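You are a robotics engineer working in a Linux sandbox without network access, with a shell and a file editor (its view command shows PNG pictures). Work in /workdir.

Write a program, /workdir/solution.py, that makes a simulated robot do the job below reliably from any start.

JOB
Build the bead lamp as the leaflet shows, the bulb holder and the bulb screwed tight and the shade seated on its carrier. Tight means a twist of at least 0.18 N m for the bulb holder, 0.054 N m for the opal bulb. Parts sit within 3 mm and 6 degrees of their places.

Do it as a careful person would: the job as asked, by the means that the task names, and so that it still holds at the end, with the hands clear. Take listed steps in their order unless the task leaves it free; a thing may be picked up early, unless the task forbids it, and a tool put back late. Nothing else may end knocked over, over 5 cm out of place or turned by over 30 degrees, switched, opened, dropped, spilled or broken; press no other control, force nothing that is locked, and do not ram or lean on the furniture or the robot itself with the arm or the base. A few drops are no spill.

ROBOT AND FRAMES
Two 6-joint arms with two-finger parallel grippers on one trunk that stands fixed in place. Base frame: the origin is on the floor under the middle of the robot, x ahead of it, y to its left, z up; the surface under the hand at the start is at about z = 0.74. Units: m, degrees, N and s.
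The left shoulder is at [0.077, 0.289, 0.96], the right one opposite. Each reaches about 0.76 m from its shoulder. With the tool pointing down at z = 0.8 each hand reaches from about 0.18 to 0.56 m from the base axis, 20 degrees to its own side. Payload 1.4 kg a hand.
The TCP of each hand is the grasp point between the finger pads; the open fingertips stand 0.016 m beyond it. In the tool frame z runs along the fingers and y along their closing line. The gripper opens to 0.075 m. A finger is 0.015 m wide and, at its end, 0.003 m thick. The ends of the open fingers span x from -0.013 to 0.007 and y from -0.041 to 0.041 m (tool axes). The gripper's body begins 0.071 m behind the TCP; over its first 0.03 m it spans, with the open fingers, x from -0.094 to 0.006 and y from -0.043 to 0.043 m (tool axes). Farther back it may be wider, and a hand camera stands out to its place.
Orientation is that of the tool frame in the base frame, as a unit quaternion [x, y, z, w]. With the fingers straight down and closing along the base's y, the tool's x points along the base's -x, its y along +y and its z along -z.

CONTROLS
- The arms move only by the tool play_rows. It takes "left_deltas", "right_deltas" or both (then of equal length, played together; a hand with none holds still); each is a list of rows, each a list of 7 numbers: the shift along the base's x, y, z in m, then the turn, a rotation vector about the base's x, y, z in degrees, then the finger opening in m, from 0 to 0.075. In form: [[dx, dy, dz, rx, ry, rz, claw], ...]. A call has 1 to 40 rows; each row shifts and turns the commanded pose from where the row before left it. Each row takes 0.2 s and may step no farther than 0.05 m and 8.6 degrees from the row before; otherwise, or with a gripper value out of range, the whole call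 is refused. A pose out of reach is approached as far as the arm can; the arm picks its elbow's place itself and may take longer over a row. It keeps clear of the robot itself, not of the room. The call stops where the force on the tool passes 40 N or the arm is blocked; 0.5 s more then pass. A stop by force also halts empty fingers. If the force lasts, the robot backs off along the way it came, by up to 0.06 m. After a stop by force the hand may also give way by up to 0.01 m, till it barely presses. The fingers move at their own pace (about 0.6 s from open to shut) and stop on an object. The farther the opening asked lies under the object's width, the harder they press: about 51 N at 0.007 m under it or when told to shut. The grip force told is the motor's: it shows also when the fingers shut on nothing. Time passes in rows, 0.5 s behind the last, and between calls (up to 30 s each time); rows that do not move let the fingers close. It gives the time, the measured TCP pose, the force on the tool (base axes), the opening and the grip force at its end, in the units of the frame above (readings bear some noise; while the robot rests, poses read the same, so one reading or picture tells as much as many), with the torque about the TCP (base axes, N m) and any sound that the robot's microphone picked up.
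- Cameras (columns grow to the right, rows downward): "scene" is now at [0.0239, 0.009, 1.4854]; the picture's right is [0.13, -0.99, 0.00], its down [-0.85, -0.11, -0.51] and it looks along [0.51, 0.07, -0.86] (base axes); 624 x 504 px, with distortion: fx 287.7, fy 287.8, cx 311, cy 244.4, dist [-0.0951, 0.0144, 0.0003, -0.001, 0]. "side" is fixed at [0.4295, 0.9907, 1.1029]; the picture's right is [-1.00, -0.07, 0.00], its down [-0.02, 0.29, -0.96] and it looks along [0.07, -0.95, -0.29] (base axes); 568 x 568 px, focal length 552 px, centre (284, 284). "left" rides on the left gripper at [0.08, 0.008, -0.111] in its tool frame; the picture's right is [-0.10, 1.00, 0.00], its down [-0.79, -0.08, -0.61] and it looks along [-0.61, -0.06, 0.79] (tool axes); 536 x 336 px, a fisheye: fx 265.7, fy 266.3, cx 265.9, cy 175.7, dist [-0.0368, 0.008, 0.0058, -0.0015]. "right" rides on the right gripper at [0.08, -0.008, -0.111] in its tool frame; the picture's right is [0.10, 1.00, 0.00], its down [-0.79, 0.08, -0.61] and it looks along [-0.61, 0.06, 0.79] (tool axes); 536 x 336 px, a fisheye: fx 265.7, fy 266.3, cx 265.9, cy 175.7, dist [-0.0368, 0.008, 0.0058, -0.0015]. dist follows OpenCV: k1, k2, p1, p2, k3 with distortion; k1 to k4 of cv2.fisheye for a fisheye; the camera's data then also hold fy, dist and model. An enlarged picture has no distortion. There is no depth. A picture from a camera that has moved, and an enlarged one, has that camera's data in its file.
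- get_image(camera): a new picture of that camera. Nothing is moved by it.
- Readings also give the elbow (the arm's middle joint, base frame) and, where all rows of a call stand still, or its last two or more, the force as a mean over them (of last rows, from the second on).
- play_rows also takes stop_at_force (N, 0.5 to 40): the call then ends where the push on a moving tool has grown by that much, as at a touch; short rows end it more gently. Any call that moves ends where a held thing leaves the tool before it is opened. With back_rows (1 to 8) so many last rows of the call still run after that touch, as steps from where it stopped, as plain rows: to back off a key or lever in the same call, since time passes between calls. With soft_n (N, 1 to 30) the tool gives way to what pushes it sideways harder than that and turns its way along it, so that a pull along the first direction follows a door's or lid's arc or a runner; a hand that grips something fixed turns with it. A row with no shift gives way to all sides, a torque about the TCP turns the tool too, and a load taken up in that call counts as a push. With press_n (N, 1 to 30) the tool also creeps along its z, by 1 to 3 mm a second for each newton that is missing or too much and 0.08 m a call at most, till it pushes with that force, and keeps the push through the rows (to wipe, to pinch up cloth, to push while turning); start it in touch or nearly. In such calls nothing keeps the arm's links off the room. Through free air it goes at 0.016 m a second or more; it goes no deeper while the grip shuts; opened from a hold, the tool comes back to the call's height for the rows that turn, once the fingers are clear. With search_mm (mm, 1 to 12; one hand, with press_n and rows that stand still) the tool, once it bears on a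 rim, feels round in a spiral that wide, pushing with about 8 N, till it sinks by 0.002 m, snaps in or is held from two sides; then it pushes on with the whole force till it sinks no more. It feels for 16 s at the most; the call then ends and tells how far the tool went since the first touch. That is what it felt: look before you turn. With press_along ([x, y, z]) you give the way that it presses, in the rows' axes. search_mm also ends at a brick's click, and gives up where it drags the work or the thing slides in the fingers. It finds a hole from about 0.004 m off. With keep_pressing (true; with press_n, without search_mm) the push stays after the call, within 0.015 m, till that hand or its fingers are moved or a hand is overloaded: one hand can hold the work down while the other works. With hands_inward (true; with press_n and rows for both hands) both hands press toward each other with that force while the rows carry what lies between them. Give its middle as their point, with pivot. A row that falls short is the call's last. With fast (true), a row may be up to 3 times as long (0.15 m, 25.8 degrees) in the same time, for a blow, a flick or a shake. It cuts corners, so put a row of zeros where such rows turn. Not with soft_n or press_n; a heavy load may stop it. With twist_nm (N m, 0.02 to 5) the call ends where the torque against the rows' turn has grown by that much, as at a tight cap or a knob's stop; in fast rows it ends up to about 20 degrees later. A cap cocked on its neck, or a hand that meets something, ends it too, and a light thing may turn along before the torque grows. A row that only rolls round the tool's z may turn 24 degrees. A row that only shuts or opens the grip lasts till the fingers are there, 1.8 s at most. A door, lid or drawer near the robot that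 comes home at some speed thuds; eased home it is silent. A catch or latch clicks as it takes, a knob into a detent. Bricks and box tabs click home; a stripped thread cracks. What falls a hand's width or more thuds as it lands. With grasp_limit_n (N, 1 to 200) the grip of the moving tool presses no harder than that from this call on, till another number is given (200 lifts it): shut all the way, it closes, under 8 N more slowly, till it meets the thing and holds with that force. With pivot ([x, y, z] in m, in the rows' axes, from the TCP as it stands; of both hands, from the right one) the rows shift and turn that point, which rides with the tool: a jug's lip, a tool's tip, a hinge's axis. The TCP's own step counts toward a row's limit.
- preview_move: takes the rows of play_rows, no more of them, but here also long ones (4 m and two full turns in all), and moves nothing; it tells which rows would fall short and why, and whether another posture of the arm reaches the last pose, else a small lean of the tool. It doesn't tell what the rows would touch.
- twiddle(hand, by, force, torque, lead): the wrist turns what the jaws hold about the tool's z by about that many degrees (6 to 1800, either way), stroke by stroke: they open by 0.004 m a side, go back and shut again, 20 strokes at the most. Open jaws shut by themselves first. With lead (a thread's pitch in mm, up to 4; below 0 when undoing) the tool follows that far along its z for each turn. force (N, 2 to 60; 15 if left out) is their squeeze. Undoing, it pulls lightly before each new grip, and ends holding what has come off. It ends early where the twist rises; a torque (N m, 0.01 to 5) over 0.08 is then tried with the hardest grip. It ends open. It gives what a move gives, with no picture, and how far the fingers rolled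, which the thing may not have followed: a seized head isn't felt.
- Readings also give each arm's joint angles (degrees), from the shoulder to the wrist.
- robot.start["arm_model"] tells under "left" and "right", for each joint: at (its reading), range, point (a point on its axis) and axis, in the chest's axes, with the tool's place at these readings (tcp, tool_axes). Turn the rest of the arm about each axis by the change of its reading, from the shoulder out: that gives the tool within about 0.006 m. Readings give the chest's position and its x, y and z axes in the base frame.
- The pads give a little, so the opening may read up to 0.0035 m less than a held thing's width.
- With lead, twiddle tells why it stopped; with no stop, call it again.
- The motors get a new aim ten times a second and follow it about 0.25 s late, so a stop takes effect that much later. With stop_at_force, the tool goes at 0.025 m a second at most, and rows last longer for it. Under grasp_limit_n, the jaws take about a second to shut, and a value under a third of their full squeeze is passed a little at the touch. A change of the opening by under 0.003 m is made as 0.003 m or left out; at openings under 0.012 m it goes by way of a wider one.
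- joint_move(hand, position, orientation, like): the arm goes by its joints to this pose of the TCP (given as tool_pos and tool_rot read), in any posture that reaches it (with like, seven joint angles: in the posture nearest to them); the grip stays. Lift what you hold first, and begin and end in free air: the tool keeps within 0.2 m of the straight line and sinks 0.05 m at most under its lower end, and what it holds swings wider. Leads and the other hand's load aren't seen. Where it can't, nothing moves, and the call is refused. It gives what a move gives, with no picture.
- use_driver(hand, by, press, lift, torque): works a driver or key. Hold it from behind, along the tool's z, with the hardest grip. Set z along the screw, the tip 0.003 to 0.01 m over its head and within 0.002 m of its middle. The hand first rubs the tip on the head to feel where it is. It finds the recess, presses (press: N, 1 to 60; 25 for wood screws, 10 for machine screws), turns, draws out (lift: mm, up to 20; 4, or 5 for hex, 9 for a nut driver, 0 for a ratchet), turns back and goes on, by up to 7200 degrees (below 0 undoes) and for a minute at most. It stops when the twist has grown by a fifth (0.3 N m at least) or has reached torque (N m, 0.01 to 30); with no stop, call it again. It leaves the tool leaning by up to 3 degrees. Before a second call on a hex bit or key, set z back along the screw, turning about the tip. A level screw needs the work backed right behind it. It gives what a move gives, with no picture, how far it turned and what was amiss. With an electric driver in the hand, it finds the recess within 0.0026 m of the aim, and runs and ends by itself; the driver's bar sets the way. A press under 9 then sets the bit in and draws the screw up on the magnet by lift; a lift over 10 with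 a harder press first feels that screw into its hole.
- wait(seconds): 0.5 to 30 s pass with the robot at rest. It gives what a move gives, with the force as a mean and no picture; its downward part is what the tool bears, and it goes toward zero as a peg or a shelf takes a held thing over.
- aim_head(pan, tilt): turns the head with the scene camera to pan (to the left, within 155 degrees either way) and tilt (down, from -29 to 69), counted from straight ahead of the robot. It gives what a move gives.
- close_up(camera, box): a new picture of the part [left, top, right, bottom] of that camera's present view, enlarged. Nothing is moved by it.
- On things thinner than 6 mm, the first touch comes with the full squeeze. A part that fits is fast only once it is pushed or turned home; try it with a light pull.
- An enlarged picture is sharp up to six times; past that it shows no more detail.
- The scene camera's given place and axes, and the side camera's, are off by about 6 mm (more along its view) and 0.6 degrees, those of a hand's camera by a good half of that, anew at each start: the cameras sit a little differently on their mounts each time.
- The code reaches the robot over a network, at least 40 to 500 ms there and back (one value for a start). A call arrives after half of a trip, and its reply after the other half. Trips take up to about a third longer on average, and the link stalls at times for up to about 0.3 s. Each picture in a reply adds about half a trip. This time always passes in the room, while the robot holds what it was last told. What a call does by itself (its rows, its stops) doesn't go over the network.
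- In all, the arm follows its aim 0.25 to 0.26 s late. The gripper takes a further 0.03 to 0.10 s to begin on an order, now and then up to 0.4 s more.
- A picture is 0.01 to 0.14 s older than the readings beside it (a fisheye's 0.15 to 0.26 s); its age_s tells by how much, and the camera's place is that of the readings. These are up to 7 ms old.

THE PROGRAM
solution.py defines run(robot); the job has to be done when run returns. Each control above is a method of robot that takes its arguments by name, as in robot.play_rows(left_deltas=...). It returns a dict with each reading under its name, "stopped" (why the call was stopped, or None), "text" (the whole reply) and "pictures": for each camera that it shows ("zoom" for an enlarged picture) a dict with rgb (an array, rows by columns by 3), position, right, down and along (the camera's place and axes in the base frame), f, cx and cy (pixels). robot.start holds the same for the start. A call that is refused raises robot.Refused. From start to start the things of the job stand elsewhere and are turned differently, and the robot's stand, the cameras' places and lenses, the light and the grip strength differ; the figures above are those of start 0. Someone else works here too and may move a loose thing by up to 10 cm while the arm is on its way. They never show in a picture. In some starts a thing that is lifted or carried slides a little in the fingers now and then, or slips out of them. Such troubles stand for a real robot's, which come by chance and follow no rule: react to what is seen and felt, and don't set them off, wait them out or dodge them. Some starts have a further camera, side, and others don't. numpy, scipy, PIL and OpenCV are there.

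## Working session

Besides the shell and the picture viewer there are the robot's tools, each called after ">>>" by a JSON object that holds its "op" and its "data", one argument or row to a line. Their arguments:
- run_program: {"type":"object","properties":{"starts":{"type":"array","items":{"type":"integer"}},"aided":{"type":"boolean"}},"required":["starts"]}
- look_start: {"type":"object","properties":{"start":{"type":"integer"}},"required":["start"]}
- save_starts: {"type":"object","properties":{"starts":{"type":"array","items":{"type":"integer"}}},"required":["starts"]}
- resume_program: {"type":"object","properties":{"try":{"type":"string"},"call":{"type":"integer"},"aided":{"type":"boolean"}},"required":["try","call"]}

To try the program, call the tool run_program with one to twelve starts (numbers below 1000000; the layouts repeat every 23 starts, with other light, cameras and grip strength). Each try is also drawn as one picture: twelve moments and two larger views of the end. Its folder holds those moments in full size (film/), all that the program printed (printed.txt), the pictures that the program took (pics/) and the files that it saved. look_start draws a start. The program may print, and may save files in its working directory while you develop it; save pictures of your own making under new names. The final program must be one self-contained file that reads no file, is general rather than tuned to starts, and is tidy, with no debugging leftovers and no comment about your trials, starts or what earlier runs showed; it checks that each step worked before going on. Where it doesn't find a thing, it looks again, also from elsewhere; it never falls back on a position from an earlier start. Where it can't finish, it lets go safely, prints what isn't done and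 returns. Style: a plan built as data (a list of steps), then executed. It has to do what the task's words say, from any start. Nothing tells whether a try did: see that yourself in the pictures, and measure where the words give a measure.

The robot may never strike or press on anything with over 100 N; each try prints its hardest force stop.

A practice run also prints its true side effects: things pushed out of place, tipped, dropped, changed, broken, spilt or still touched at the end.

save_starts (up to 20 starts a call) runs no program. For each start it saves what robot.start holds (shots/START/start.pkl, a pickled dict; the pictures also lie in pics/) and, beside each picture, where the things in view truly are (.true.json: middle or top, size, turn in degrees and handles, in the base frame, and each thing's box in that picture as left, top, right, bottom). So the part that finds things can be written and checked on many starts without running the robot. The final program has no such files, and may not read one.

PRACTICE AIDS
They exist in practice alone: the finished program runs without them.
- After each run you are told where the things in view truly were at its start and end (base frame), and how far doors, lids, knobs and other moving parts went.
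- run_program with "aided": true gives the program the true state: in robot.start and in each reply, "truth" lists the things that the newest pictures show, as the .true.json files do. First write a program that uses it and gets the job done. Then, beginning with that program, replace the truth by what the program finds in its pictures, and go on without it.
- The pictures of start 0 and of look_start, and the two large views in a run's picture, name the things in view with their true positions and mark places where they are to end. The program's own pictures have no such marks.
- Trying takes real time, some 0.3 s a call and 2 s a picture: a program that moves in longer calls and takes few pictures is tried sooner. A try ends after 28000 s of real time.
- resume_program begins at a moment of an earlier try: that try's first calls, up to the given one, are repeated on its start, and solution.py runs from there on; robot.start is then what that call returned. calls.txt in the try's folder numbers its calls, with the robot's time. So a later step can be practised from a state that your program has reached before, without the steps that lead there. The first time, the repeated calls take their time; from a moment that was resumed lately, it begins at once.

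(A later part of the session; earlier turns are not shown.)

```bash
cd /workdir; cat src/h_scene.py src/i_grasp.py
```

```text
from g_look import *


def scene_view(robot):
    """One sharp picture of the table, put together from enlarged parts of the head camera's view."""
    whole = View(robot.get_image(camera="scene")["pictures"]["scene"])
    region = np.array([[x, y, z] for x in (0.14, 0.84) for y in (-0.6, 0.72) for z in (TABLE, TABLE + 0.13)])
    uv = whole.project(region)
    size = [whole.width, whole.height]
    low, high = np.clip(uv.min(0), 0, size), np.clip(uv.max(0), 0, size)
    counts = np.ceil((high - low) / np.multiply(size, 0.36)).astype(int)
    zooms = []
    for cell in itertools.product(*map(range, counts)):
        box = np.r_[low + (high - low) * cell / counts - 6, low + (high - low) * np.add(cell, 1) / counts + 6]
        zooms.append(zoom_of(robot, whole, np.clip(box, 0, size + size)))
    focal = 850.0
    corners = np.array([(np.array([[0, 0], [z.width, z.height]]) - z.centre) / z.f for z in zooms]) * focal
    centre = -corners[:, 0].min(0)
    shape = tuple(int(v) for v in corners[:, 1].max(0) + centre)
    total, weight = np.zeros(shape[::-1] + (3,), np.float32), np.full(shape[::-1], 1e-6, np.float32)
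    for zoom in zooms:
        k = focal / zoom.f
        M = np.c_[k * np.eye(2), centre - k * zoom.centre]
        ramps = [np.minimum(np.arange(n), np.arange(n)[::-1]).clip(0, 20) for n in (zoom.height, zoom.width)]
        share = cv2.warpAffine(np.outer(*ramps).astype(np.float32), M, shape)
        gain = np.exp(-zoom.table @ np.linalg.inv(TONES)).astype(np.float32)
        total += cv2.warpAffine((zoom.rgb + np.float32(12)) * gain, M, shape) * share[..., None]
        weight += share
    R = whole.T[:3, :3]
    return View(dict(rgb=np.clip(total / weight[..., None] - 12, 0, 255), position=whole.T[:3, 3], right=R[:, 0],
                     down=R[:, 1], along=R[:, 2], f=focal, cx=centre[0] + 0.5, cy=centre[1] + 0.5))


GRID = np.stack(np.meshgrid(np.arange(0.12, 0.96, 0.002), np.arange(-0.6, 0.76, 0.002), indexing="ij"), -1)
# How a thing is spotted: a colour, the height on its axis and the radius (m) of a patch
# of that colour, and the tilts (degrees) at which the thing can rest on the table.
PATCHES = {
    "foot": ("foot", 0.0185, 0.06, [0]),
    "shade": ("rope", 0.03, 0.06, [0, 111.3]),
    "blue": ("blue", 0.019, 0.027, [0, 90]),
    "red": ("red", 0.0145, 0.021, [0, 90]),
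    "green": ("green", 0.012, 0.018, [0, 90]),
    "block": ("walnut", 0.016, 0.028, [0]),
    "bulb": ("opal", GLOBE, 0.02, [71, 102]),
    "cream": ("cream", 0.0165, 0.024, [0, 90]),
    "holder": ("black", 0.0275, 0.012, [90, 0, 180]),
    "carrier": ("brass", 0.008, 0.013, [0]),
}


def top_view(view, height):
    """The tones that a view shows on a level plane so far over the table, and where it shows any."""
    P = apply(inv(view.T), np.dstack([GRID, np.full(GRID.shape[:2], TABLE + height)]))
    uv = view.pixels(P)
    return view.tones(sample(view.image, uv)), view.inside(uv, 2) & (P[..., 2] > 0.04)


def find_front(view):
    """The x of the table's front edge."""
    tones, _ = top_view(view, 0.0)
    wood = (np.abs(tones) < [0.6, 0.1, 0.12]).all(2)[:, np.abs(GRID[0, :, 1] - 0.05) < 0.4].mean(1)
    steps = np.cumsum(np.where(GRID[:, 0, 0] < 0.4, wood - 0.4, 0))
    return GRID[steps.argmin(), 0, 0] + 0.012


def find_leaflet(view):
    """The room that the standing leaflet takes up, as a thing."""
    tones, _ = top_view(view, 0.0)
    paper = (ndimage.uniform_filter(tones[..., 1] + tones[..., 2], 3) < -0.2) & (tones[..., 0] > -0.2)
    paper = ndimage.uniform_filter(paper.astype(float), 5) > 0.4
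    paper = ndimage.binary_opening(ndimage.binary_fill_holes(paper & (GRID[..., 0] > 0.35)), np.ones((9, 9)))
    labels, count = ndimage.label(paper)
    sizes = ndimage.sum(paper, labels, range(1, count + 1))
    if count == 0 or sizes.max() < 3000:
        return []
    points = GRID[labels == 1 + sizes.argmax()]
    ways = about(UP, np.radians(np.arange(-40, 41)))[:, :2, :2]
    depths = np.einsum("pi,wi->wp", points, ways[:, :, 0])
    way = ways[np.argmin(np.percentile(depths, 12, axis=1) - np.percentile(depths, 1, axis=1))]
    local = points @ way
    front = np.percentile(local[:, 0], 1) - 0.008
    low, high = np.percentile(local[local[:, 0] < front + 0.035, 1], [0.5, 99.5])
    piece = prism([(0, 0), (180, 0), (90, 280), (40, 280)], 1000 * low - 10, 1000 * high + 10, None)
    R = np.eye(3)
    R[:2, :2] = way
    return [Thing("leaflet", [piece], pose(R, R[:, 0] * front + TABLE * UP))]


def rests(name, tilt, step=6):
    """Poses of a thing that rests at a tilt with its patch over the origin, one for each heading."""
    R = about(Y, math.radians(tilt))
    lowest = min((piece.points @ R[2]).min() for piece in SHAPES[name])
    T = pose(R, [-R[0, 2] * PATCHES[name][1], 0, TABLE - lowest])
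    span = 90 if name in ("carrier", "block") else 1 if tilt % 180 == 0 else 360
    return pose(about(UP, np.radians(np.arange(0, span, step)))) @ T


def patches(room, view, hiding, colour, level, radius):
    """The likeliest places on the table under a round patch of colour at a level."""
    tones, shown = top_view(view, level - TABLE)
    reach = int(radius / 0.002 * 1.7)
    x, y = np.mgrid[-reach:reach + 1, -reach:reach + 1] * 0.002 / radius
    apart, sector = np.hypot(x, y), np.round(np.arctan2(y, x) * 2 / np.pi) % 4
    parts = [apart < 0.9] + [(apart > 1.25) & (apart < 1.7) & (sector == k) for k in range(4)]
    inner, *outer = (np.float32(part / part.sum()) for part in parts)
    contrast = np.array([cv2.filter2D(tones, -1, inner - part) for part in outer])
    contrast = contrast[..., 0].clip(0) if colour in ("cream", "opal") else np.linalg.norm(contrast, axis=3)
    contrast = np.sort(contrast, 0)[:2].mean(0)
    score = cv2.filter2D(likeness(tones, colour), -1, inner) * contrast / (contrast + 0.3)
    score *= shown & (GRID[..., 0] > room.front - 0.01) & (GRID[..., 0] < 0.86)
    peaks = np.flatnonzero((score == ndimage.maximum_filter(score, reach)) & (score > 0.08))
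    places = GRID.reshape(-1, 2)[peaks[np.argsort(-score.flat[peaks])]]
    points = np.c_[places, np.full(len(places), level)]
    for thing in hiding:
        points = points[~thing.hides(view.T[:3, 3], points, 0.015 if thing.name == "hand" else -0.001)]
    return points[:5] * [1, 1, 0]


def possible(thing, poses, others):
    """Those of the poses in which a thing is not inside another, and leans on one if its tilt needs that."""
    points = apply(poses, thing.dots).reshape(-1, 3)
    free = np.min([np.full(len(points), 0.06)] + [t.distance(points) for t in others], 0).reshape(len(poses), -1)
    leans = (poses[:, 2, 2] < 0) & (thing.name == "bulb")
    return poses[(free.min(1) > -0.008) & (~leans | (free[:, thing.dots[:, 2] < 0.017].min(1) < 0.004))]


def refine(view, thing, hiding, search, within=0.001):
    """Fit a thing on the table to a view whose place is known. Gives the share met and the points' number."""
    view = view.cut(apply(thing.T, thing.dots), 60)
    return fit([(view, thing)], [resting([thing], search)], hiding, search, (0.005, 0.004, 2 * within))[0]


def find(room, view, name, pieces=None, within=0.001):
    """Search a view for a thing that stands or lies on the table. Gives it, or None."""
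    thing, best, best_share = Thing(name, pieces or SHAPES[name]), None, 0.55
    others = list(room.things.values())
    hiding = others + room.fixtures[1:] + [arm.hand for arm in room.arms]
    colour, height, radius, tilts = PATCHES[name]
    rested = np.vstack([rests(name, tilt, 6 if name in ("bulb", "carrier") else 12) for tilt in tilts])
    search = 0.008 + 0.3 * radius
    places = patches(room, view, hiding, colour, apply(rested[0], height * UP)[2], radius)
    if name == "cream":
        places = np.vstack([patches(room, view, hiding, "hole", TABLE + 0.0315, 0.0055), places])
    for place in places:
        poses, results = possible(thing, shifted(rested, place), others), []
        if not len(poses):
            continue
        for thing.T in [poses[0], *ranked([view], thing, poses, hiding, search)[:3]]:
            usual = abs(thing.T[2, 2] - rested[0, 2, 2]) < 0.1
            share, count = refine(view, thing, hiding, search, within)
            results.append(((share - 0.5 + 0.08 * usual) * count if count else -np.inf, share, thing.T))
        _, share, T = max(results, key=lambda result: result[0])
        if share > best_share:
            best, best_share = Thing(name, thing.pieces, T), share + 0.1
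        if share > 0.75:
            break
    return best


def first_survey(room, view):
    """Find the table's edge and the leaflet, and correct the head camera's place by the large things' sizes."""
    room.front = find_front(view)
    room.fixtures += find_leaflet(view)
    found = [find(room, view, name, within=0.003) for name in ("foot", "shade", "block", "carrier")]
    found = [thing for thing in found if thing is not None]
    for _ in range(2 if found else 0):
        frees = [Free([view], view.T[:3, 3], spread(0.007, 0.6))] + [resting([thing], 0.05) for thing in found]
        fit([(view, thing) for thing in found], frees, found, reaches=(0.005, 0.003, 0.002))
    room.head = view.T


def take_stock(room, view):
    """Check in a view that the things are where they were, and search it for those that are not."""
    loose = [thing for thing in room.standing() if thing not in room.lamp]
    everything = list(room.things.values()) + [part for arm in room.arms for part in (arm.hand, arm.links)]
    for thing in loose:
        T = thing.T
        share, count = refine(view, thing, everything, 0.004)
        if count and share < (0.75 if thing.name == "bulb" else 0.6):
            del room.things[thing.name]
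        elif np.linalg.norm(thing.T[:3, 3] - T[:3, 3]) < 0.003 + thing.doubt:
            thing.T = T
    if room.lamp:
        foot = room.lamp[0]
        solid = [thing for thing in room.lamp if thing.name != "carrier"]
        lamp = Thing("foot", [piece.moved(inv(foot.T) @ t.T) for t in solid for piece in t.pieces], foot.T)
        if refine(view, lamp, [t for t in everything if t not in solid and t.name in room.things], 0.008)[0] < 0.5:
            members = {thing.name: room.things.pop(thing.name) for thing in room.lamp}
            lamp = find(room, view, "foot", lamp.pieces) or foot
            room.things.update(members)
        shift = (lamp.T[:3, 3] - foot.T[:3, 3]) * [1, 1, 0]
        if np.linalg.norm(shift) > 0.004:
            for thing in room.lamp:
                thing.T, foot.doubt = shifted(thing.T, shift), 0.003
    find_missing(room, view)


def find_missing(room, view):
    for name in PATCHES:
        if name not in room.things:
            thing = find(room, view, name)
            if thing is not None:
                room.things[name] = thing


def survey(room):
    """Take the empty hands out of the head camera's view and find all things that it shows."""
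    for arm in room.arms:
        if arm.held is None:
            room.park(arm)
    if room.head is None:
        room.robot.aim_head(pan=5, tilt=60)
    view = scene_view(room.robot)
    view.table = table_tone(view, room, room.standing())
    if room.head is None:
        first_survey(room, view)
    view.T = room.head
    take_stock(room, view)
    return view


def begin(room):
    """Find all things, and measure by them how the arms truly stood at the start."""
    eyes = [Eye(room, arm) for arm in room.arms]
    for eye in eyes:
        eye.find_mount()
        eye.arm.follow(np.linspace(eye.arm.q, np.r_[eye.arm.q[0], READY[1:]], 8)[1:])
    survey(room)
    match(room, eyes)
    for eye in eyes:
        eye.learn()
from h_scene import *

# Where a part is gripped: height on its axis, how far that lies beyond the TCP, width (m), force (N).
GRIPS = {
    "foot": (0.135, 0.0, 0.0097, 60),
    "blue": (0.019, 0.001, 0.0576, 25),
    "cream": (0.0165, 0.003, 0.0516, 25),
    "red": (0.0145, 0.005, 0.0456, 25),
    "green": (0.012, 0.0075, 0.0396, 25),
    "carrier": (0.010, 0.010, 0.026, 30),
    "holder": (0.028, 0.008, 0.0262, 30),
    "bulb": (GLOBE, 0.003, 0.0448, 18),
    "shade": (0.126, 0.003, 0.0534, 20),
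}
LEANS = np.radians(np.arange(-135, 136, 3))
SPINS = pose(about(UP, np.radians(np.arange(0, 360, 15))))
BACK, DROP = 0.07, 0.008
STRETCHED = math.radians(-56)


def gape(name):
    """How wide the fingers open for a part."""
    return min(OPEN, GRIPS[name][2] + 0.028)


def clear_of(pieces, poses, opening):
    """Which of the tool poses, and the way into them, leave the hand clear of the pieces."""
    balls = hand_balls(opening)
    points = apply(np.array([poses, backed(poses, 0.02)]), balls[:, :3])
    free = Thing("part", pieces).distance(points.reshape(-1, 3)).reshape(points.shape[:-1]) - balls[:, 3]
    return free.min((0, 2)) > 0.001


@cache
def grasps(name):
    """Tool poses in a part's own axes, at all leans against its axis. The bulb's globe can be taken askew too."""
    height, depth, width, _ = GRIPS[name]
    poses = pose(about(Y, -LEANS) @ np.diag([-1.0, 1, -1]), height * UP) @ pose(p=[0.001, 0, -depth])
    if name == "carrier":
        poses = SPINS[3] @ poses
    if name == "bulb":
        ups = about(Y, np.radians([-71, 71]))[..., 2]
        askew = np.vstack([turned(poses[poses[:, :3, 2] @ up < -0.55][::2], about(up, turn), height * UP)
                           for up in ups for turn in np.radians([-54, -36, -18, 18, 36, 54])])
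        poses = np.vstack([poses, askew[clear_of(SHAPES[name][1:], askew, width)]])
    return poses[clear_of(SHAPES[name], poses, gape(name))]


def upright(T):
    return abs(T[2, 2]) > 0.9


def alike(name, T):
    """The poses in which a part looks as at T, and in which it can be gripped along its y."""
    if upright(T):
        poses = T @ (SPINS[::6] if name == "carrier" else SPINS)
    else:
        y = unit(np.cross(UP, T[:3, 2]))
        poses = pose(np.c_[np.cross(y, T[:3, 2]), y, T[:3, 2]], T[:3, 3]) @ SPINS[::12]
    if name in BEADS and not upright(T):
        poses = np.vstack([poses, poses @ pose(about(Y, np.pi), 2 * GRIPS[name][0] * UP)])
    return poses


def effort(room, arm, stages, opening, things, checked):
    """How awkward it is for an arm to pass through each series of tool poses; infinite if it cannot.

    stages has the series along its first axis; the first few (checked) must be clear of the things."""
    shape = stages.shape[1:-2]
    stages = stages.reshape(len(stages), -1, 4, 4)
    cost = np.full(stages.shape[1], np.inf)
    wrists = apply(stages[0], -TOOL[None])[:, 0] - arm.origin[:3, 3]
    near = np.linalg.norm(stages[0, :, :2, 3] - arm.origin[:2, 3], axis=1)
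    able = np.flatnonzero((near > 0.17) & (stages[0, :, 2, 2] < 0.1) & (np.linalg.norm(wrists, axis=1) < 0.61))
    if len(able):
        q, spare = arm.solve(stages[:, able])
        spare = np.minimum(spare, q[..., 2] - STRETCHED).min(0)
        keep = (spare > (0 if arm.held is None else -0.025)) & (np.ptp(q, axis=0).max(1) < 1.0)
        able, q, spare = able[keep], q[:, keep], spare[keep]
    if len(able):
        centres, radii = arm_balls(arm, q[0], opening)
        keep = (centres[..., 2] - radii).min(1) > TABLE
        able, q, spare = able[keep], q[:, keep], spare[keep]
    if len(able):
        free = np.min([room.clearance(arm, q[k], opening, things=things, floor=0.012) for k in range(checked)], 0)
        wrist = q[0, :, 4:] ** 2 @ [0.3, 0.15]
        cost[able] = np.where(free > 0.001, wrist + 0.14 / (spare + 0.04) + 150 * np.maximum(0.012 - free, 0)
                              + 10 * np.maximum(0.03 - free, 0) + 0.6 * (1 + stages[0, able, 2, 2]), np.inf)
    return cost.reshape(shape)


def around(room, thing):
    return [other for other in room.standing() if other is not thing]


def sunk(T, opening):
    """How far a hand at each of these poses must be raised to clear the table."""
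    balls = hand_balls(opening)
    return (TABLE + 0.0005 - T[..., 2, 3] - (T[..., 2, :3] @ balls[:, :3].T - balls[:, 3]).min(-1)).clip(0)


def table_effort(room, arm, thing, poses, grips, drop=0.0):
    """For each grip and each pose of a part on the table: the effort of taking or leaving it there.

    Where the hand would touch the table, the part may be let go up to drop (m) higher."""
    T = poses[None] @ grips[:, None]
    rise = np.minimum(sunk(T, gape(thing.name)), drop) if drop else np.zeros(T.shape[:2])
    T = shifted(T, rise[..., None] * UP)
    stages = np.array([T, backed(T, BACK / 2), backed(T, BACK), shifted(T, 0.03 * UP)])
    return effort(room, arm, stages, gape(thing.name), around(room, thing), 3) + 400 * rise


def best_leaving(room, arm, poses, more=0.0):
    """Of these poses on the table, the easiest for the held part, tilted a little if need be; and its effort."""
    grip, tilts = inv(arm.grip), np.array([0, -3, 3, -7, 7])
    grips = np.array([turned(grip, about(grip[:3, 1], math.radians(a)), grip[:3, 3]) for a in tilts])
    cost = table_effort(room, arm, arm.held, poses, grips, DROP) + 0.4 * np.abs(tilts)[:, None] + more
    tilt, best = np.unravel_index(cost.argmin(), cost.shape)
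    return poses[best] @ grips[tilt] @ arm.grip, cost.min()


def on_lamp(room, height):
    """The poses of a part at a height on the lamp's axis."""
    return pose(p=room.things["foot"].at(height)) @ SPINS


def lamp_effort(room, arm, thing, grips):
    """For each grip and each of a part's poses on the lamp: the effort of putting it there."""
    meet, leave, _ = LEVELS[thing.name]
    T = on_lamp(room, leave)[None] @ grips[:, None]
    over = shifted(T, (meet - leave + 0.02) * UP)
    stages = np.array([T, backed(T, 0.04), over, (T + over) / 2])
    return effort(room, arm, stages, gape(thing.name), around(room, thing), 2)
```

```bash
cd /workdir; cat src/j_plan.py src/k_skills.py
```

```text
from i_grasp import *

HANDLING, CLEARING = 3.0, 1.5


def elbow_room(room, points, things):
    """How far places on the table lie from the things and from the table's edge."""
    free = [thing.distance(points + z * UP, 0.3) for thing in things + room.fixtures[1:] for z in (0.01, 0.15)]
    return np.min(free + [points[:, 0] - room.front + 0.015], 0)


def places(room, step):
    x, y = np.meshgrid(np.arange(room.front + 0.06, 0.56, step), np.arange(-0.44, 0.5, step))
    return np.c_[x.ravel(), y.ravel(), np.full(x.size, TABLE)]


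def free_spots(room, thing):
    """The x and y of a few places, spread over the table, with room for a part."""
    points = places(room, 0.02)
    free = elbow_room(room, points, around(room, thing)) - thing.radius
    if room.site is not None and thing.name != "foot":
        free = np.minimum(free, np.linalg.norm(points - room.site, axis=1) - thing.radius - 0.11)
    shifts = []
    for aim in [(0.34, y) for y in (-0.32, -0.16, 0, 0.16, 0.32)] + [(0.44, y) for y in (-0.25, 0, 0.25)]:
        score = np.minimum(free, 0.07) - 0.25 * np.linalg.norm(points[:, :2] - aim, axis=1) - (free < 0.012)
        for shift in shifts:
            score -= np.linalg.norm(points[:, :2] - shift[:2], axis=1) < 0.06
        if score.max() > -0.5:
            shifts.append(points[score.argmax()] * [1, 1, 0])
    return shifts


def stops(room, thing):
    """Where a part can be put down on its way: for each stop, the poses that are alike there."""
    tilts = {"holder": (0, 90), "bulb": (71,)}.get(thing.name, (0,))
    poses = np.vstack([rests(thing.name, tilt, 30) for tilt in tilts])
    return [alike(thing.name, shifted(T, shift)) for shift in free_spots(room, thing) for T in poses]


def stop_efforts(room, arm, thing, nodes, grips):
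    """The least effort for each grip at each of the stops."""
    cost = table_effort(room, arm, thing, np.vstack(nodes), grips)
    return np.minimum.reduceat(cost, np.cumsum([0] + [len(node) for node in nodes[:-1]]), axis=1)


class Way:
    """The cheapest way of a part to its goal, with stops on the table for a change of grip or hand.

    goal(arm, grips) gives the effort at the goal for each grip and each of the poses there."""

    def __init__(self, room, thing, goal):
        self.room, self.thing, self.goal = room, thing, goal
        self.grips = grasps(thing.name)
        self.ends = np.array([goal(arm, self.grips).min(1) for arm in room.arms])
        self.nodes, self.rest = [], np.zeros(0)

    def add_stops(self):
        """Work out the stops and the effort that remains from each."""
        self.nodes = stops(self.room, self.thing)
        if not self.nodes:
            return
        efforts = np.array([stop_efforts(self.room, arm, self.thing, self.nodes, self.grips) for arm in self.room.arms])
        for _ in range(4):
            self.rest = (efforts + self.ends[..., None]).min((0, 1)) + HANDLING
            self.ends = np.minimum(self.ends, (efforts + self.rest).min(2))

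    def start(self):
        """The arm to take the part with, the part's pose, and the tool's pose in the part's axes."""
        poses = alike(self.thing.name, self.thing.T)
        here = np.array([table_effort(self.room, arm, self.thing, poses, self.grips) for arm in self.room.arms])
        if (here.min(2) + self.ends).min() > here.min() + HANDLING + 1.5:
            self.add_stops()
        cost = here + self.ends[..., None]
        side, grip, spin = np.unravel_index(cost.argmin(), cost.shape)
        if not np.isfinite(cost.min()):
            raise Trouble("no hand can get the %s to its place" % self.thing.name)
        return self.room.arms[side], poses[spin], self.grips[grip]

    def onward(self, arm):
        """The pose at which the arm should put the part down, or None if it can take it to its goal."""
        direct = self.goal(arm, inv(arm.grip)[None]).min()
        if direct > HANDLING + 3 and not self.nodes:
            self.add_stops()
        if self.nodes:
            rest = np.repeat(self.rest, [len(node) for node in self.nodes])
            stop, cost = best_leaving(self.room, arm, np.vstack(self.nodes), rest)
            if cost < direct:
                return stop
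        if not np.isfinite(direct):
            raise Trouble("the %s lies badly in the fingers" % self.thing.name)
        return None


def watch_posture(room, arm, point, postures):
    """A posture from which an arm's camera sees a point from the side while the other arm passes the postures."""
    other = room.other(arm)
    bearing, rise, apart, lean = (a.ravel() for a in np.meshgrid(
        np.radians(np.arange(0, 360, 15)), np.radians([12, 22, 32]), [0.22, 0.26, 0.31], np.radians([10, 22, 34, 46])))
    R = about(UP, bearing) @ about(Y, -lean) @ np.diag([-1.0, 1, -1])
    rays = (about(UP, bearing) @ about(Y, rise))[..., 0]
    T = pose(R, point - apart[:, None] * rays - R @ arm.mount[:3, 3])
    loads = [] if other.held is None else other.model.forward(postures) @ other.grip
    things = room.standing() + [Thing("load", other.held.pieces, P) for P in loads]
    cost = effort(room, arm, T[None], OPEN, things, 1)
    able = np.flatnonzero(np.isfinite(cost))
    if not len(able):
        return None
    T, rays, q = T[able], rays[able], arm.solve(T[able])[0]
    seen = apply(inv(T @ arm.mount), point[None])[:, 0]
    below = np.degrees(np.arctan2(seen[:, 1], seen[:, 2]))
    theirs = (other.model.forward(postures[0]) @ other.mount)[:3, 3] - point
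    across = np.abs(np.cross(unit(rays * [1, 1, 0]), unit(theirs * [1, 1, 0]))[:, 2])
    free = np.min([room.apart(arm, q, p) for p in postures] + [room.clearance(arm, q, OPEN, None, things) + 0.01], 0)
    passing = np.min([room.apart(arm, q + t * (arm.q - q)) for t in (0.15, 0.3, 0.45)], 0)
    cost = cost[able] + 4 * (1 - across) + 12 * apart[able] + rise[able] + 0.2 * np.maximum(np.abs(below + 4) - 14, 0)
    cost += np.where(free < 0.03, np.inf, 60 * (0.06 - free).clip(0)) + 100 * (0.04 - passing).clip(0)
    cost += 0.3 * np.abs(q - arm.q).max(1)
    hiding = [Thing("hand", finger_pieces(other.opening), other.model.forward(postures[0]))]
    hiding += [thing for thing in room.standing() if thing not in room.lamp]
    lower = apply(loads[0], other.held.dots[other.held.dots[:, 2] < other.held.middle[2]]) if len(loads) else point[None]
    best = np.argsort(cost)[:min(60, np.isfinite(cost).sum())]
    for i in best:
        eye, front = (T[i] @ arm.mount)[:3, 3], point - 0.02 * rays[i] - [[0, 0, 0], [0, 0, 0.02]]
        blocked = any(thing.hides(eye, front, 0.002).any() for thing in hiding)
        cost[i] += np.inf if blocked else 4 * hiding[0].hides(eye, lower, 0.002).mean()
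    for i in best[np.argsort(cost[best])][:2]:
        if np.isfinite(cost[i]) and room.route(arm, q[i]) is not None:
            return q[i]
    return None


def crowding(thing, points):
    """How much a thing would be in the way of a lamp at these places."""
    free = thing.distance(points + 0.01 * UP, 0.3)
    wish = 0.15 if thing.name in SCREWED else 0.12 if thing.name in ("shade", "leaflet") else 0.1
    return 30 * (wish - free).clip(0) + 1000 * (0.084 - free).clip(0)


def site_costs(room, points):
    """How ill places on the table suit the lamp, for the arms' reach and for what must be cleared away."""
    near, far = np.sort([np.linalg.norm(points[:, :2] - arm.origin[:2, 3], axis=1) for arm in room.arms], 0)
    cost = 40 * (near - 0.37).clip(0) + 300 * (near - 0.425).clip(0) + 100 * (0.25 - near).clip(0)
    cost += 25 * (far - 0.48).clip(0) + 500 * (room.front + 0.072 - points[:, 0]).clip(0)
    for thing in around(room, room.things["foot"]) + room.fixtures[1:]:
        cost += np.minimum(crowding(thing, points), CLEARING if thing.name in GRIPS else np.inf)
    return cost
from j_plan import *


def surround(thing, grow=1.6):
    return thing.centre + grow * (apply(thing.T, thing.dots) - thing.centre)


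def at_rest(thing):
    """The pose in which a thing comes to rest when it is let go on the table."""
    tilt = angle(thing.axis, UP)
    tilt -= min(PATCHES[thing.name][3][:1 if thing.name == "bulb" else None], key=lambda rest: abs(rest - tilt))
    R = about(unit(np.cross(thing.axis, UP)), math.radians(tilt))
    return grounded(thing, turned(thing.T, R, thing.at(PATCHES[thing.name][1])))


def see_held(room, arms, slip, close=None):
    """Measure how the first arm holds its part. Gives the shares of all things in view."""
    thing = arms[0].held
    if close is None and thing.radius < 0.06:
        close = surround(thing)
    for slip in (slip, 0.012):
        shares = look(room, arms, thing, close, slip)
        if shares.get(thing, 0.0) > 0.45:
            return shares
    raise Trouble("the %s doesn't show in the fingers" % thing.name)


def take(room, arm, thing, P, G):
    """Take a part, whose pose is P, with the tool at G in its axes. False if it turns out to lie elsewhere."""
    height, _, width, force = GRIPS[thing.name]
    room.park(room.other(arm))
    thing.T, arm.claw = P, OPEN
    room.travel(arm, arm.solve(backed(P @ G, BACK))[0])
    for back, thing.doubt in ((0.03, 0.006), (0.0, 0.002)):
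        close = surround(thing) if not upright(P) else None
        if look(room, [arm], thing, close).get(thing, 0.0) < 0.5:
            raise Trouble("the %s is not where it was" % thing.name)
        if np.linalg.norm(gap(P, thing.T) * [1, 1, 1, 0.06, 0.06, 0.06]) > 0.015:
            return False
        arm.claw = gape(thing.name)
        arm.move(backed(thing.T @ G, back), 0.5 if back else 0.3, free=bool(back), rest=2 if back else 1)
    arm.settle(thing.T @ G, 0.0012)
    arm.set_claw(0.0, force)
    if not width - 0.006 < arm.opening < width + 0.004:
        raise Trouble("the fingers missed the %s" % thing.name)
    T = arm.T
    arm.held, arm.grip, arm.width = thing, inv(T) @ thing.T, arm.opening
    if thing in room.lamp:
        room.lamp.remove(thing)
    if thing.name == "foot":
        arm.model.burden(True)
        arm.move(arm.T, push=9 * UP, free=False)
    arm.move(shifted(T, 0.04 * UP), 0.4, rest=2)
    see_held(room, [arm], 0.003)
    if thing.name in BEADS + ("bulb",) and apply(arm.grip, height * UP)[2] > 0.0125:
        raise Trouble("the %s has slid to the fingertips" % thing.name)
    return True


def let_go(arm):
    thing, arm.held = arm.held, None
    arm.set_claw(gape(thing.name))
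    if thing.name == "foot":
        arm.model.burden(False)
    arm.back_off(0.04)


def put_down(room, arm, P):
    """Put the held part on the table at pose P."""
    thing = arm.held
    heavy = thing.name == "foot"
    room.travel(arm, arm.solve(shifted(P @ inv(arm.grip), 0.035 * UP))[0], 0.5 if heavy else 1.0, heavy)
    see_held(room, [arm], 0.003)
    P = grounded(thing, straightened(thing, P[:3, 2], P[:3, 3]))
    T = P @ inv(arm.grip)
    T = shifted(T, sunk(T, gape(thing.name)) * UP)
    arm.move(shifted(T, 0.006 * UP), 0.3)
    if heavy:
        arm.bias *= 0
    else:
        arm.settle(shifted(T, 0.006 * UP), 0.0015)
    arm.move(shifted(T, (0.0 if heavy else -0.002) * UP), 0.15, push=np.zeros(3), free=False)
    let_go(arm)
    thing.T, thing.doubt = at_rest(thing), 0.006
    close = surround(thing) if not upright(P) else None
    if look(room, [arm], thing, close).get(thing, 0.0) < 0.5:
        raise Trouble("the %s did not stay where it was put" % thing.name)


def fetch(room, thing, goal):
    """Get a part into a hand that can take it to its goal, by way of stops on the table. Gives that arm."""
    for _ in range(7):
        way, arm = Way(room, thing, goal), room.bearer(thing)
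        if arm is None:
            arm, P, G = way.start()
            if not take(room, arm, thing, P, G):
                continue
        stop = way.onward(arm)
        if stop is None:
            return arm
        put_down(room, arm, stop)
    raise Trouble("the %s can't be got into a fitting grip" % thing.name)


def bring(room, thing, poses):
    """Move a part to the easiest of these poses on the table."""
    arm = fetch(room, thing, lambda arm, grips: table_effort(room, arm, thing, poses, grips, DROP))
    put_down(room, arm, best_leaving(room, arm, poses)[0])


def graspable(room, thing):
    poses, grips = alike(thing.name, thing.T), grasps(thing.name)
    return any(np.isfinite(table_effort(room, arm, thing, poses, grips)).any() for arm in room.arms)


def rake(room, thing, shade):
    """Draw a part that is out of reach nearer, with the shade put over it like a cup."""
    others = [other for other in around(room, thing) if other is not shade]
    ways = np.vstack([length * SPINS[:, :3, 0] for length in (0.08, 0.11, 0.14, 0.18)])
    starts = thing.centre * [1, 1, 0] + TABLE * UP + (0.062 - thing.radius) * unit(ways)
    ends = starts + ways - 0.045 * unit(ways)
    free = np.min([elbow_room(room, starts + t * ways, others) for t in np.linspace(0, 1, 6)], 0)
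    reach = np.min([np.linalg.norm(ends[:, :2] - arm.origin[:2, 3], axis=1) for arm in room.arms], 0)
    best = np.argmin(reach.clip(0.5) + 0.3 * np.linalg.norm(ways, axis=1) + 5 * (0.1 - free).clip(0))
    start, end = starts[best], starts[best] + ways[best]
    if free[best] < 0.082:
        raise Trouble("the %s is out of the hands' reach" % thing.name)

    def goal(arm, grips):
        T = np.array([pose(p=point) @ SPINS @ grips[:, None] for point in (start, end)])
        return effort(room, arm, np.vstack([T, shifted(T, 0.07 * UP)]), OPEN, others, 2)

    arm = fetch(room, shade, goal)
    P = pose(p=start + 0.07 * UP) @ SPINS[goal(arm, inv(arm.grip)[None]).argmin()]
    room.travel(arm, arm.solve(P @ inv(arm.grip))[0])
    see_held(room, [arm], 0.003)
    for point in (start + 0.006 * UP, end + 0.006 * UP, end + 0.07 * UP):
        T = straightened(shade, UP, point) @ inv(arm.grip)
        arm.move(T, 0.2, rest=3)
        arm.settle(T, 0.002, shade.at(0))
        thing.T = shifted(thing.T, (shade.at(0) - 0.045 * unit(end - start) - thing.centre) * [1, 1, 0])
    poses = np.vstack(stops(room, shade))
    bring(room, shade, poses[np.linalg.norm(poses[:, :3, 3] - thing.centre, axis=1) > 0.2])
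    del room.things[thing.name]


def stand(room, foot):
    """Stand the foot where both arms can work on the lamp, first clearing away the parts that lie there."""
    here = foot.T[None, :3, 3] * [1, 1, 0] + TABLE * UP
    points = np.vstack([here, places(room, 0.01)])
    costs = site_costs(room, points)
    costs[0] += np.inf if room.bearer(foot) else -CLEARING
    room.site = points[costs.argmin()]
    for thing in around(room, foot):
        if thing.name in GRIPS and crowding(thing, room.site[None])[0] > CLEARING and not room.bearer(foot):
            bring(room, thing, np.vstack(stops(room, thing)))
    if costs.argmin() > 0:
        bring(room, foot, alike("foot", pose(p=room.site)))
    if site_costs(room, foot.T[None, :3, 3])[0] > costs.min() + 12:
        raise Trouble("the foot does not stand where it should")
    room.lamp, room.site = [foot], None
```

```bash
cd /workdir; cat src/l_mount.py src/m_screw.py src/n_run.py
```

```text
from k_skills import *

OFFERS = 6


def tool_over_lamp(room, arm, level):
    """The tool's pose that holds its part upright on the lamp's axis at a level."""
    return straightened(arm.held, UP, room.lamp[0].at(level)) @ inv(arm.grip)


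def off_axis(room, thing):
    return (thing.at(0) - room.lamp[0].at(0)) * [1, 1, 0]


def column(room, low, high, radius):
    """The corners of a box round the lamp's axis."""
    return room.lamp[0].at(0) + np.array(list(itertools.product((-radius, radius), (-radius, radius), (low, high))))


def see_over_lamp(room, arms, slip):
    """Measure the held part against the lamp."""
    thing = arms[0].held
    close = column(room, LEVELS[thing.name][0] - 0.05, thing.level + 0.05, min(thing.radius, 0.035))
    shares = see_held(room, arms, slip, None if thing.name == "shade" else close)
    if max(shares.get(part, 0.0) for part in room.lamp) < 0.55:
        raise Trouble("the lamp is not where it was")
    if angle(thing.axis, UP) > 22 or thing.name == "bulb" and shares[thing] < 0.66:
        raise Trouble("the %s has turned in the fingers" % thing.name)


def call_watcher(room, arm, postures, level):
    """Have the other arm's camera watch the lamp from the side, if it can. Gives the arms that look."""
    other = room.other(arm)
    q = watch_posture(room, other, room.lamp[0].at(level), postures)
    if q is None:
        return [arm]
    other.claw = OPEN
    room.travel(other, q)
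    return [arm, other]


def hover(room, thing):
    """Fetch a part and hold it over the lamp. Gives the arms that look, the holding one first."""
    meet, leave, _ = LEVELS[thing.name]
    arm = fetch(room, thing, lambda arm, grips: lamp_effort(room, arm, thing, grips))
    T = on_lamp(room, meet + 0.025)[lamp_effort(room, arm, thing, inv(arm.grip)[None]).argmin()] @ inv(arm.grip)
    if np.linalg.norm(off_axis(room, thing)) < 0.02:
        T = tool_over_lamp(room, arm, meet + 0.025)
    room.travel(arm, arm.solve(T)[0])
    postures = arm.solve(np.array([shifted(T, -dz * UP) for dz in (0.02, 0.0, meet + 0.025 - leave)]))[0]
    arms = call_watcher(room, arm, postures, leave if thing.name == "shade" else meet)
    room.lamp[0].doubt = 0.005
    see_over_lamp(room, arms, 0.003)
    arm.move(tool_over_lamp(room, arm, meet + 0.011), 0.3, rest=2)
    see_over_lamp(room, arms, 0.001)
    return arms


def align(room, arms, level, offset, within):
    """Hold the part at a level, on the lamp's axis but for the offset."""
    arm, thing = arms[0], arms[0].held
    for _ in range(4):
        T = shifted(tool_over_lamp(room, arm, level), offset)
        arm.move(T, 0.15, rest=2)
        arm.settle(T, 0.7 * within, thing.at(0))
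        see_over_lamp(room, arms, 0.0005)
        if np.linalg.norm(off_axis(room, thing) - offset) < within and angle(thing.axis, UP) < 2:
            return


def enter(room, arms):
    """Get the held part's lower end onto the rod or into the socket, aiming off against the side that it misses to."""
    arm, thing = arms[0], arms[0].held
    meet, leave, _ = LEVELS[thing.name]
    depth, offset = max(meet - 0.014, leave - 0.004), np.zeros(3)
    for _ in range(OFFERS):
        align(room, arms, meet + 0.004, offset, 0.0007)
        for level in (depth, depth - 0.004):
            arm.move(shifted(tool_over_lamp(room, arm, level), offset), 0.08, free=False, rest=2)
            see_over_lamp(room, arms, 0.001)
            miss = off_axis(room, thing)
            if thing.level < max(meet - 0.006, leave + 0.002) and np.linalg.norm(miss) < 0.004:
                return
        offset = 0.7 * offset - 0.0008 * unit(miss)
        arm.move(shifted(arm.T, 0.014 * UP), 0.3, rest=2)
        see_over_lamp(room, arms, 0.002)
    raise Trouble("the %s won't go onto the lamp" % thing.name)


def lower(room, arm):
    """Guide the held part down the rod as far as the hand has room."""
    thing = arm.held
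    levels = np.arange(thing.level - 0.002, LEVELS[thing.name][2], -0.002)
    if len(levels):
        q, spare = arm.solve(np.array([tool_over_lamp(room, arm, level) for level in levels]))
        fine = (spare > 0.01) & (room.clearance(arm, q, gape(thing.name)) > 0.003) | (levels >= LEVELS[thing.name][1])
        if fine[0]:
            arm.follow(q[:fine.cumprod().sum()], 0.2, free=False)


def seen_on_lamp(room, arms, thing):
    """Whether a part shows on the lamp. It counts as one of the lamp's parts if it does."""
    meet, leave, seat = LEVELS[thing.name]
    level = leave if thing.name in SCREWED else seat
    thing.T, thing.doubt = straightened(thing, UP, room.lamp[0].at(level)), 0.004
    room.things[thing.name], room.lamp[0].doubt = thing, 0.003
    room.lamp.append(thing)
    close = None if thing.name == "shade" else column(room, level - 0.02, level + 0.06, 0.035)
    if look(room, arms, thing, close).get(thing, 0.0) > 0.5 and seat - 0.004 < thing.level < level + 0.005:
        return True
    room.lamp.remove(thing)
    return False


def thread(room, thing):
    """Put a part on the rod, or the bulb into the holder."""
    if thing in room.lamp:
        return
    arms = hover(room, thing)
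    enter(room, arms)
    if thing.name in BEADS:
        room.park(room.other(arms[0]))
        arms = arms[:1]
    if thing.name not in SCREWED:
        lower(room, arms[0])
    let_go(arms[0])
    if not seen_on_lamp(room, arms, thing):
        del room.things[thing.name]
        raise Trouble("the %s doesn't show on the lamp" % thing.name)
    room.park(room.other(arms[0]))


def cover(room, shade):
    """Lower the shade over the bulb and seat it between the carrier's tabs."""
    meet, _, seat = LEVELS["shade"]
    arms = hover(room, shade)
    arm, offset = arms[0], np.zeros(3)
    for level in (meet - 0.03, seat + 0.035):
        arm.move(tool_over_lamp(room, arm, level), 0.3, rest=2)
        see_over_lamp(room, arms, 0.001)
    align(room, arms, seat + 0.018, offset, 0.002)
    for _ in range(3):
        align(room, arms, seat + 0.006, offset, 0.0012)
        for level in (seat - 0.003, seat - 0.007):
            arm.move(shifted(tool_over_lamp(room, arm, level), offset), 0.1, free=False, rest=2)
            see_over_lamp(room, arms, 0.002)
            if shade.level < seat + 0.002:
                break
        miss = off_axis(room, shade)
        if np.linalg.norm(miss) < 0.0016:
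            break
        offset = 0.7 * offset - 0.0008 * unit(miss)
    let_go(arm)
    if not seen_on_lamp(room, arms, shade):
        raise Trouble("the shade doesn't show on the carrier")
    if np.linalg.norm(off_axis(room, shade)) > 0.003 or shade.level > seat + 0.0025 or angle(shade.axis, UP) > 2.5:
        raise Trouble("the shade sits askew")
from l_mount import *

STEP = 6
# For each screwed part: the force (N) of the grip, the twist (N m) that it is given,
# the pitch (m) of its thread, and the steps between two readings of the twist near its seat.
THREADS = {"holder": (200, 0.28, 0.001, 4), "bulb": (18, 0.13, 0.0028, 2)}


def circling(room, T):
    """Tool poses got by turning T clockwise round the lamp's axis."""
    point, R = room.lamp[0].at(0), about(UP, -np.radians(np.arange(0, 360, STEP)))
    return pose(R, point - R @ point) @ T


def best_stroke(room, thing):
    """The arm that can turn a part on the lamp farthest in one go: its first grip and the number of steps."""
    best, most = None, 8
    for arm, G in itertools.product(room.arms, grasps(thing.name)):
        lean = angle(G[:3, 2], -UP)
        if lean < 25 and abs(G[2, 1]) < 0.01:
            poses = circling(room, pose(p=room.lamp[0].at(thing.level)) @ G)
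            q, spare = arm.solve(poses)
            fine = spare > 0.05
            if fine.sum() - lean / 3 > most:
                fine &= room.clearance(arm, q, gape(thing.name), things=around(room, thing)) > 0.004
                labels = ndimage.label(np.r_[fine, fine])[0]
                run = np.flatnonzero(labels == np.bincount(labels, labels > 0).argmax()) % len(fine)
                if fine.any() and len(run) - lean / 3 > most:
                    best, most = (arm, shifted(poses[run[0]], -room.lamp[0].at(thing.level)), len(run)), len(run) - lean / 3
    if best is None:
        raise Trouble("no hand has room to turn the %s" % thing.name)
    return best


def see_screwed(room, arm, thing):
    """Measure where the lamp stands and how far a part is screwed in."""
    carrier, close = room.things["carrier"], column(room, thing.level - 0.02, thing.level + 0.06, 0.03)
    for doubt in (0.002, 0.007):
        thing.doubt, room.lamp[0].doubt, carrier.doubt = 0.002, doubt, doubt
        if look(room, [arm], carrier, close).get(thing, 0.0) > 0.45:
            return
    raise Trouble("the %s doesn't show on the lamp" % thing.name)


def stroke(arm, thing, path, twists):
    """Turn the gripped part along a path, noting the twists. True if it has got tight."""
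    _, tight, pitch, fewest = THREADS[thing.name]
    free_steps = (thing.level - LEVELS[thing.name][2] - 0.0008) / pitch * 360 / STEP
    done, high = 1, 0
    while done < len(path):
        count = 1 if high else int(np.clip(free_steps - done, fewest, 12))
        if arm.follow(path[done:done + count], 1.2, push=-2 * UP, free=False, rest=2):
            raise Trouble("the hand was stopped while it turned the %s" % thing.name)
        done += count
        twists.append(arm.twist)
        high = high + 1 if arm.twist > np.median(twists) + tight else 0
        if high == 2:
            return True
    return False


def screw(room, thing):
    """Put a part on the lamp and screw it tight, stroke by stroke."""
    thread(room, thing)
    force, seat = THREADS[thing.name][0], LEVELS[thing.name][2]
    arm, first, steps = best_stroke(room, thing)

    def path(rise=0.0):
        return arm.nearest(circling(room, shifted(first, room.lamp[0].at(thing.level + rise)))[:steps])

    room.park(room.other(arm))
    arm.claw = gape(thing.name)
    room.travel(arm, path(0.03)[-1])
    for part in (slice(-1, None), slice(None, steps // 2, -1), slice(steps // 2, None, -1)):
        arm.follow(path(0.03)[part], 1.5, rest=2)
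        see_screwed(room, arm, thing)
    twists = [0.07] * 3
    for _ in range(8 + 400 // steps):
        T = arm.model.forward(path()[0])
        arm.settle(T, 0.001)
        arm.set_claw(0.0, force)
        gripped = abs(arm.opening - GRIPS[thing.name][2] + 0.001) < 0.005
        tight = gripped and stroke(arm, thing, path(), twists)
        arm.set_claw(gape(thing.name))
        back = path(0.002)
        arm.follow(back[np.abs(back - arm.q).max(1).argmin()::-1], 2.0, push=np.zeros(3), rest=2)
        see_screwed(room, arm, thing)
        if tight and thing.level < seat + 0.003:
            thing.tight = True
            arm.follow(path(0.03)[:1], 0.5)
            return
    raise Trouble("the %s does not get tight" % thing.name)
from m_screw import *

PLAN = [
    ("stand the foot", stand, "foot"),
    ("thread the blue bead", thread, "blue"),
    ("thread the cream bead", thread, "cream"),
    ("thread the red bead", thread, "red"),
    ("thread the green bead", thread, "green"),
    ("put on the shade carrier", thread, "carrier"),
    ("screw on the bulb holder", screw, "holder"),
    ("screw in the bulb", screw, "bulb"),
    ("seat the shade", cover, "shade"),
]
TRIES = 6


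def search_lamp(room, name):
    """Look from the side whether a part that is not on the table has got onto the lamp."""
    point = room.lamp[0].at(LEVELS[name][2] + 0.02)
    thing = Thing(name, SHAPES[name], pose(p=room.lamp[0].at(LEVELS[name][1])))
    for arm in sorted(room.arms, key=lambda arm: np.linalg.norm(arm.origin[:3, 3] - point)):
        room.things[name] = thing
        q = watch_posture(room, arm, point, room.other(arm).q[None])
        if q is not None:
            room.travel(arm, q)
            if seen_on_lamp(room, [arm], thing):
                return
            room.park(arm)
        del room.things[name]


def search_table(room, name):
    """Search the table for a part through the hands' cameras, from several sides."""
    for arm, side in zip(room.arms, (1, -1)):
        for turn, out in ((50, 20), (20, 30), (-10, 15), (35, -5)):
            room.travel(arm, np.radians([side * turn, out, 10 - 0.5 * out, 50, 0, 0]))
            look(room, [arm])
            find_missing(room, Eye(room, arm).views[0])
            if name in room.things:
                return
        room.park(arm)


def locate(room, name):
    """The part of this name, searched for if its place is not known."""
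    if name not in room.things:
        survey(room)
    if name not in room.things and room.lamp:
        search_lamp(room, name)
    if name not in room.things:
        search_table(room, name)
    if name not in room.things:
        raise Trouble("the %s is nowhere to be seen" % name)
    return room.things[name]


def within_reach(room, name):
    """The part of this name, drawn nearer if no hand can get at it."""
    for _ in range(2):
        thing = locate(room, name)
        if name in ("foot", "carrier", "shade") or thing in room.lamp or graspable(room, thing):
            break
        rake(room, thing, locate(room, "shade"))
    return locate(room, name)


def set_aside(room, arm):
    """Put the held part down: right below if there is room, and askew if it can't be set straight."""
    thing = arm.held
    if room.lamp and np.linalg.norm(off_axis(room, thing)) < 0.04:
        rise = max(0.0, LEVELS[thing.name][0] + 0.03 - thing.level)
        arm.follow(arm.nearest(line(arm.T, shifted(arm.T, rise * UP), 8)[1:]), 0.3)
    room.park(room.other(arm))
    below = at_rest(thing)
    free = elbow_room(room, apply(below, thing.dots), around(room, thing)).min()
    askew = SPINS @ grounded(thing, shifted(thing.T, -thing.centre))
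    for poses in ([below[None]] * int(free > 0.01), stops(room, thing),
                  [shifted(askew, spot) for spot in free_spots(room, thing)]):
        P, cost = best_leaving(room, arm, np.vstack(poses)) if poses else (None, np.inf)
        if cost < 15:
            return put_down(room, arm, P)
    raise Trouble("there is no place to put the %s down" % thing.name)


def free_hand(room, arm):
    """Put down what a hand holds, and open it."""
    if arm.held is not None:
        set_aside(room, arm)
    elif arm.claw < OPEN:
        arm.model.burden(False)
        arm.set_claw(min(OPEN, arm.opening + 0.025) if arm.claw == 0 else arm.claw)
        arm.back_off(0.03)
        arm.set_claw(OPEN)


def recover(room):
    """Free the hands and take a fresh look at everything."""
    for arm in room.arms:
        free_hand(room, arm)
    survey(room)


def report(trouble):
    print("Trouble: %s." % trouble)


def perform(room, action, name):
    """Do one step of the plan, starting it afresh where it goes wrong. Gives whether it is done."""
    for attempt in range(TRIES):
        try:
            if room.head is None:
                begin(room)
            elif attempt:
                recover(room)
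            action(room, within_reach(room, name))
            return True
        except Exception as trouble:
            report(trouble)
    return False


def withdraw(room):
    """Leave both hands empty and clear of the table."""
    for action, arm in itertools.product((free_hand, Room.park), room.arms):
        for _ in range(2):
            try:
                action(room, arm)
                break
            except Exception as trouble:
                report(trouble)


def execute(room, steps):
    for number, (_, action, name) in enumerate(steps):
        if not perform(room, action, name):
            print("Given up. Not done: %s." % ", ".join(step[0] for step in steps[number:]))
            break
    else:
        print("The lamp is built.")
    withdraw(room)


def run(robot):
    execute(Room(robot), PLAN)
```

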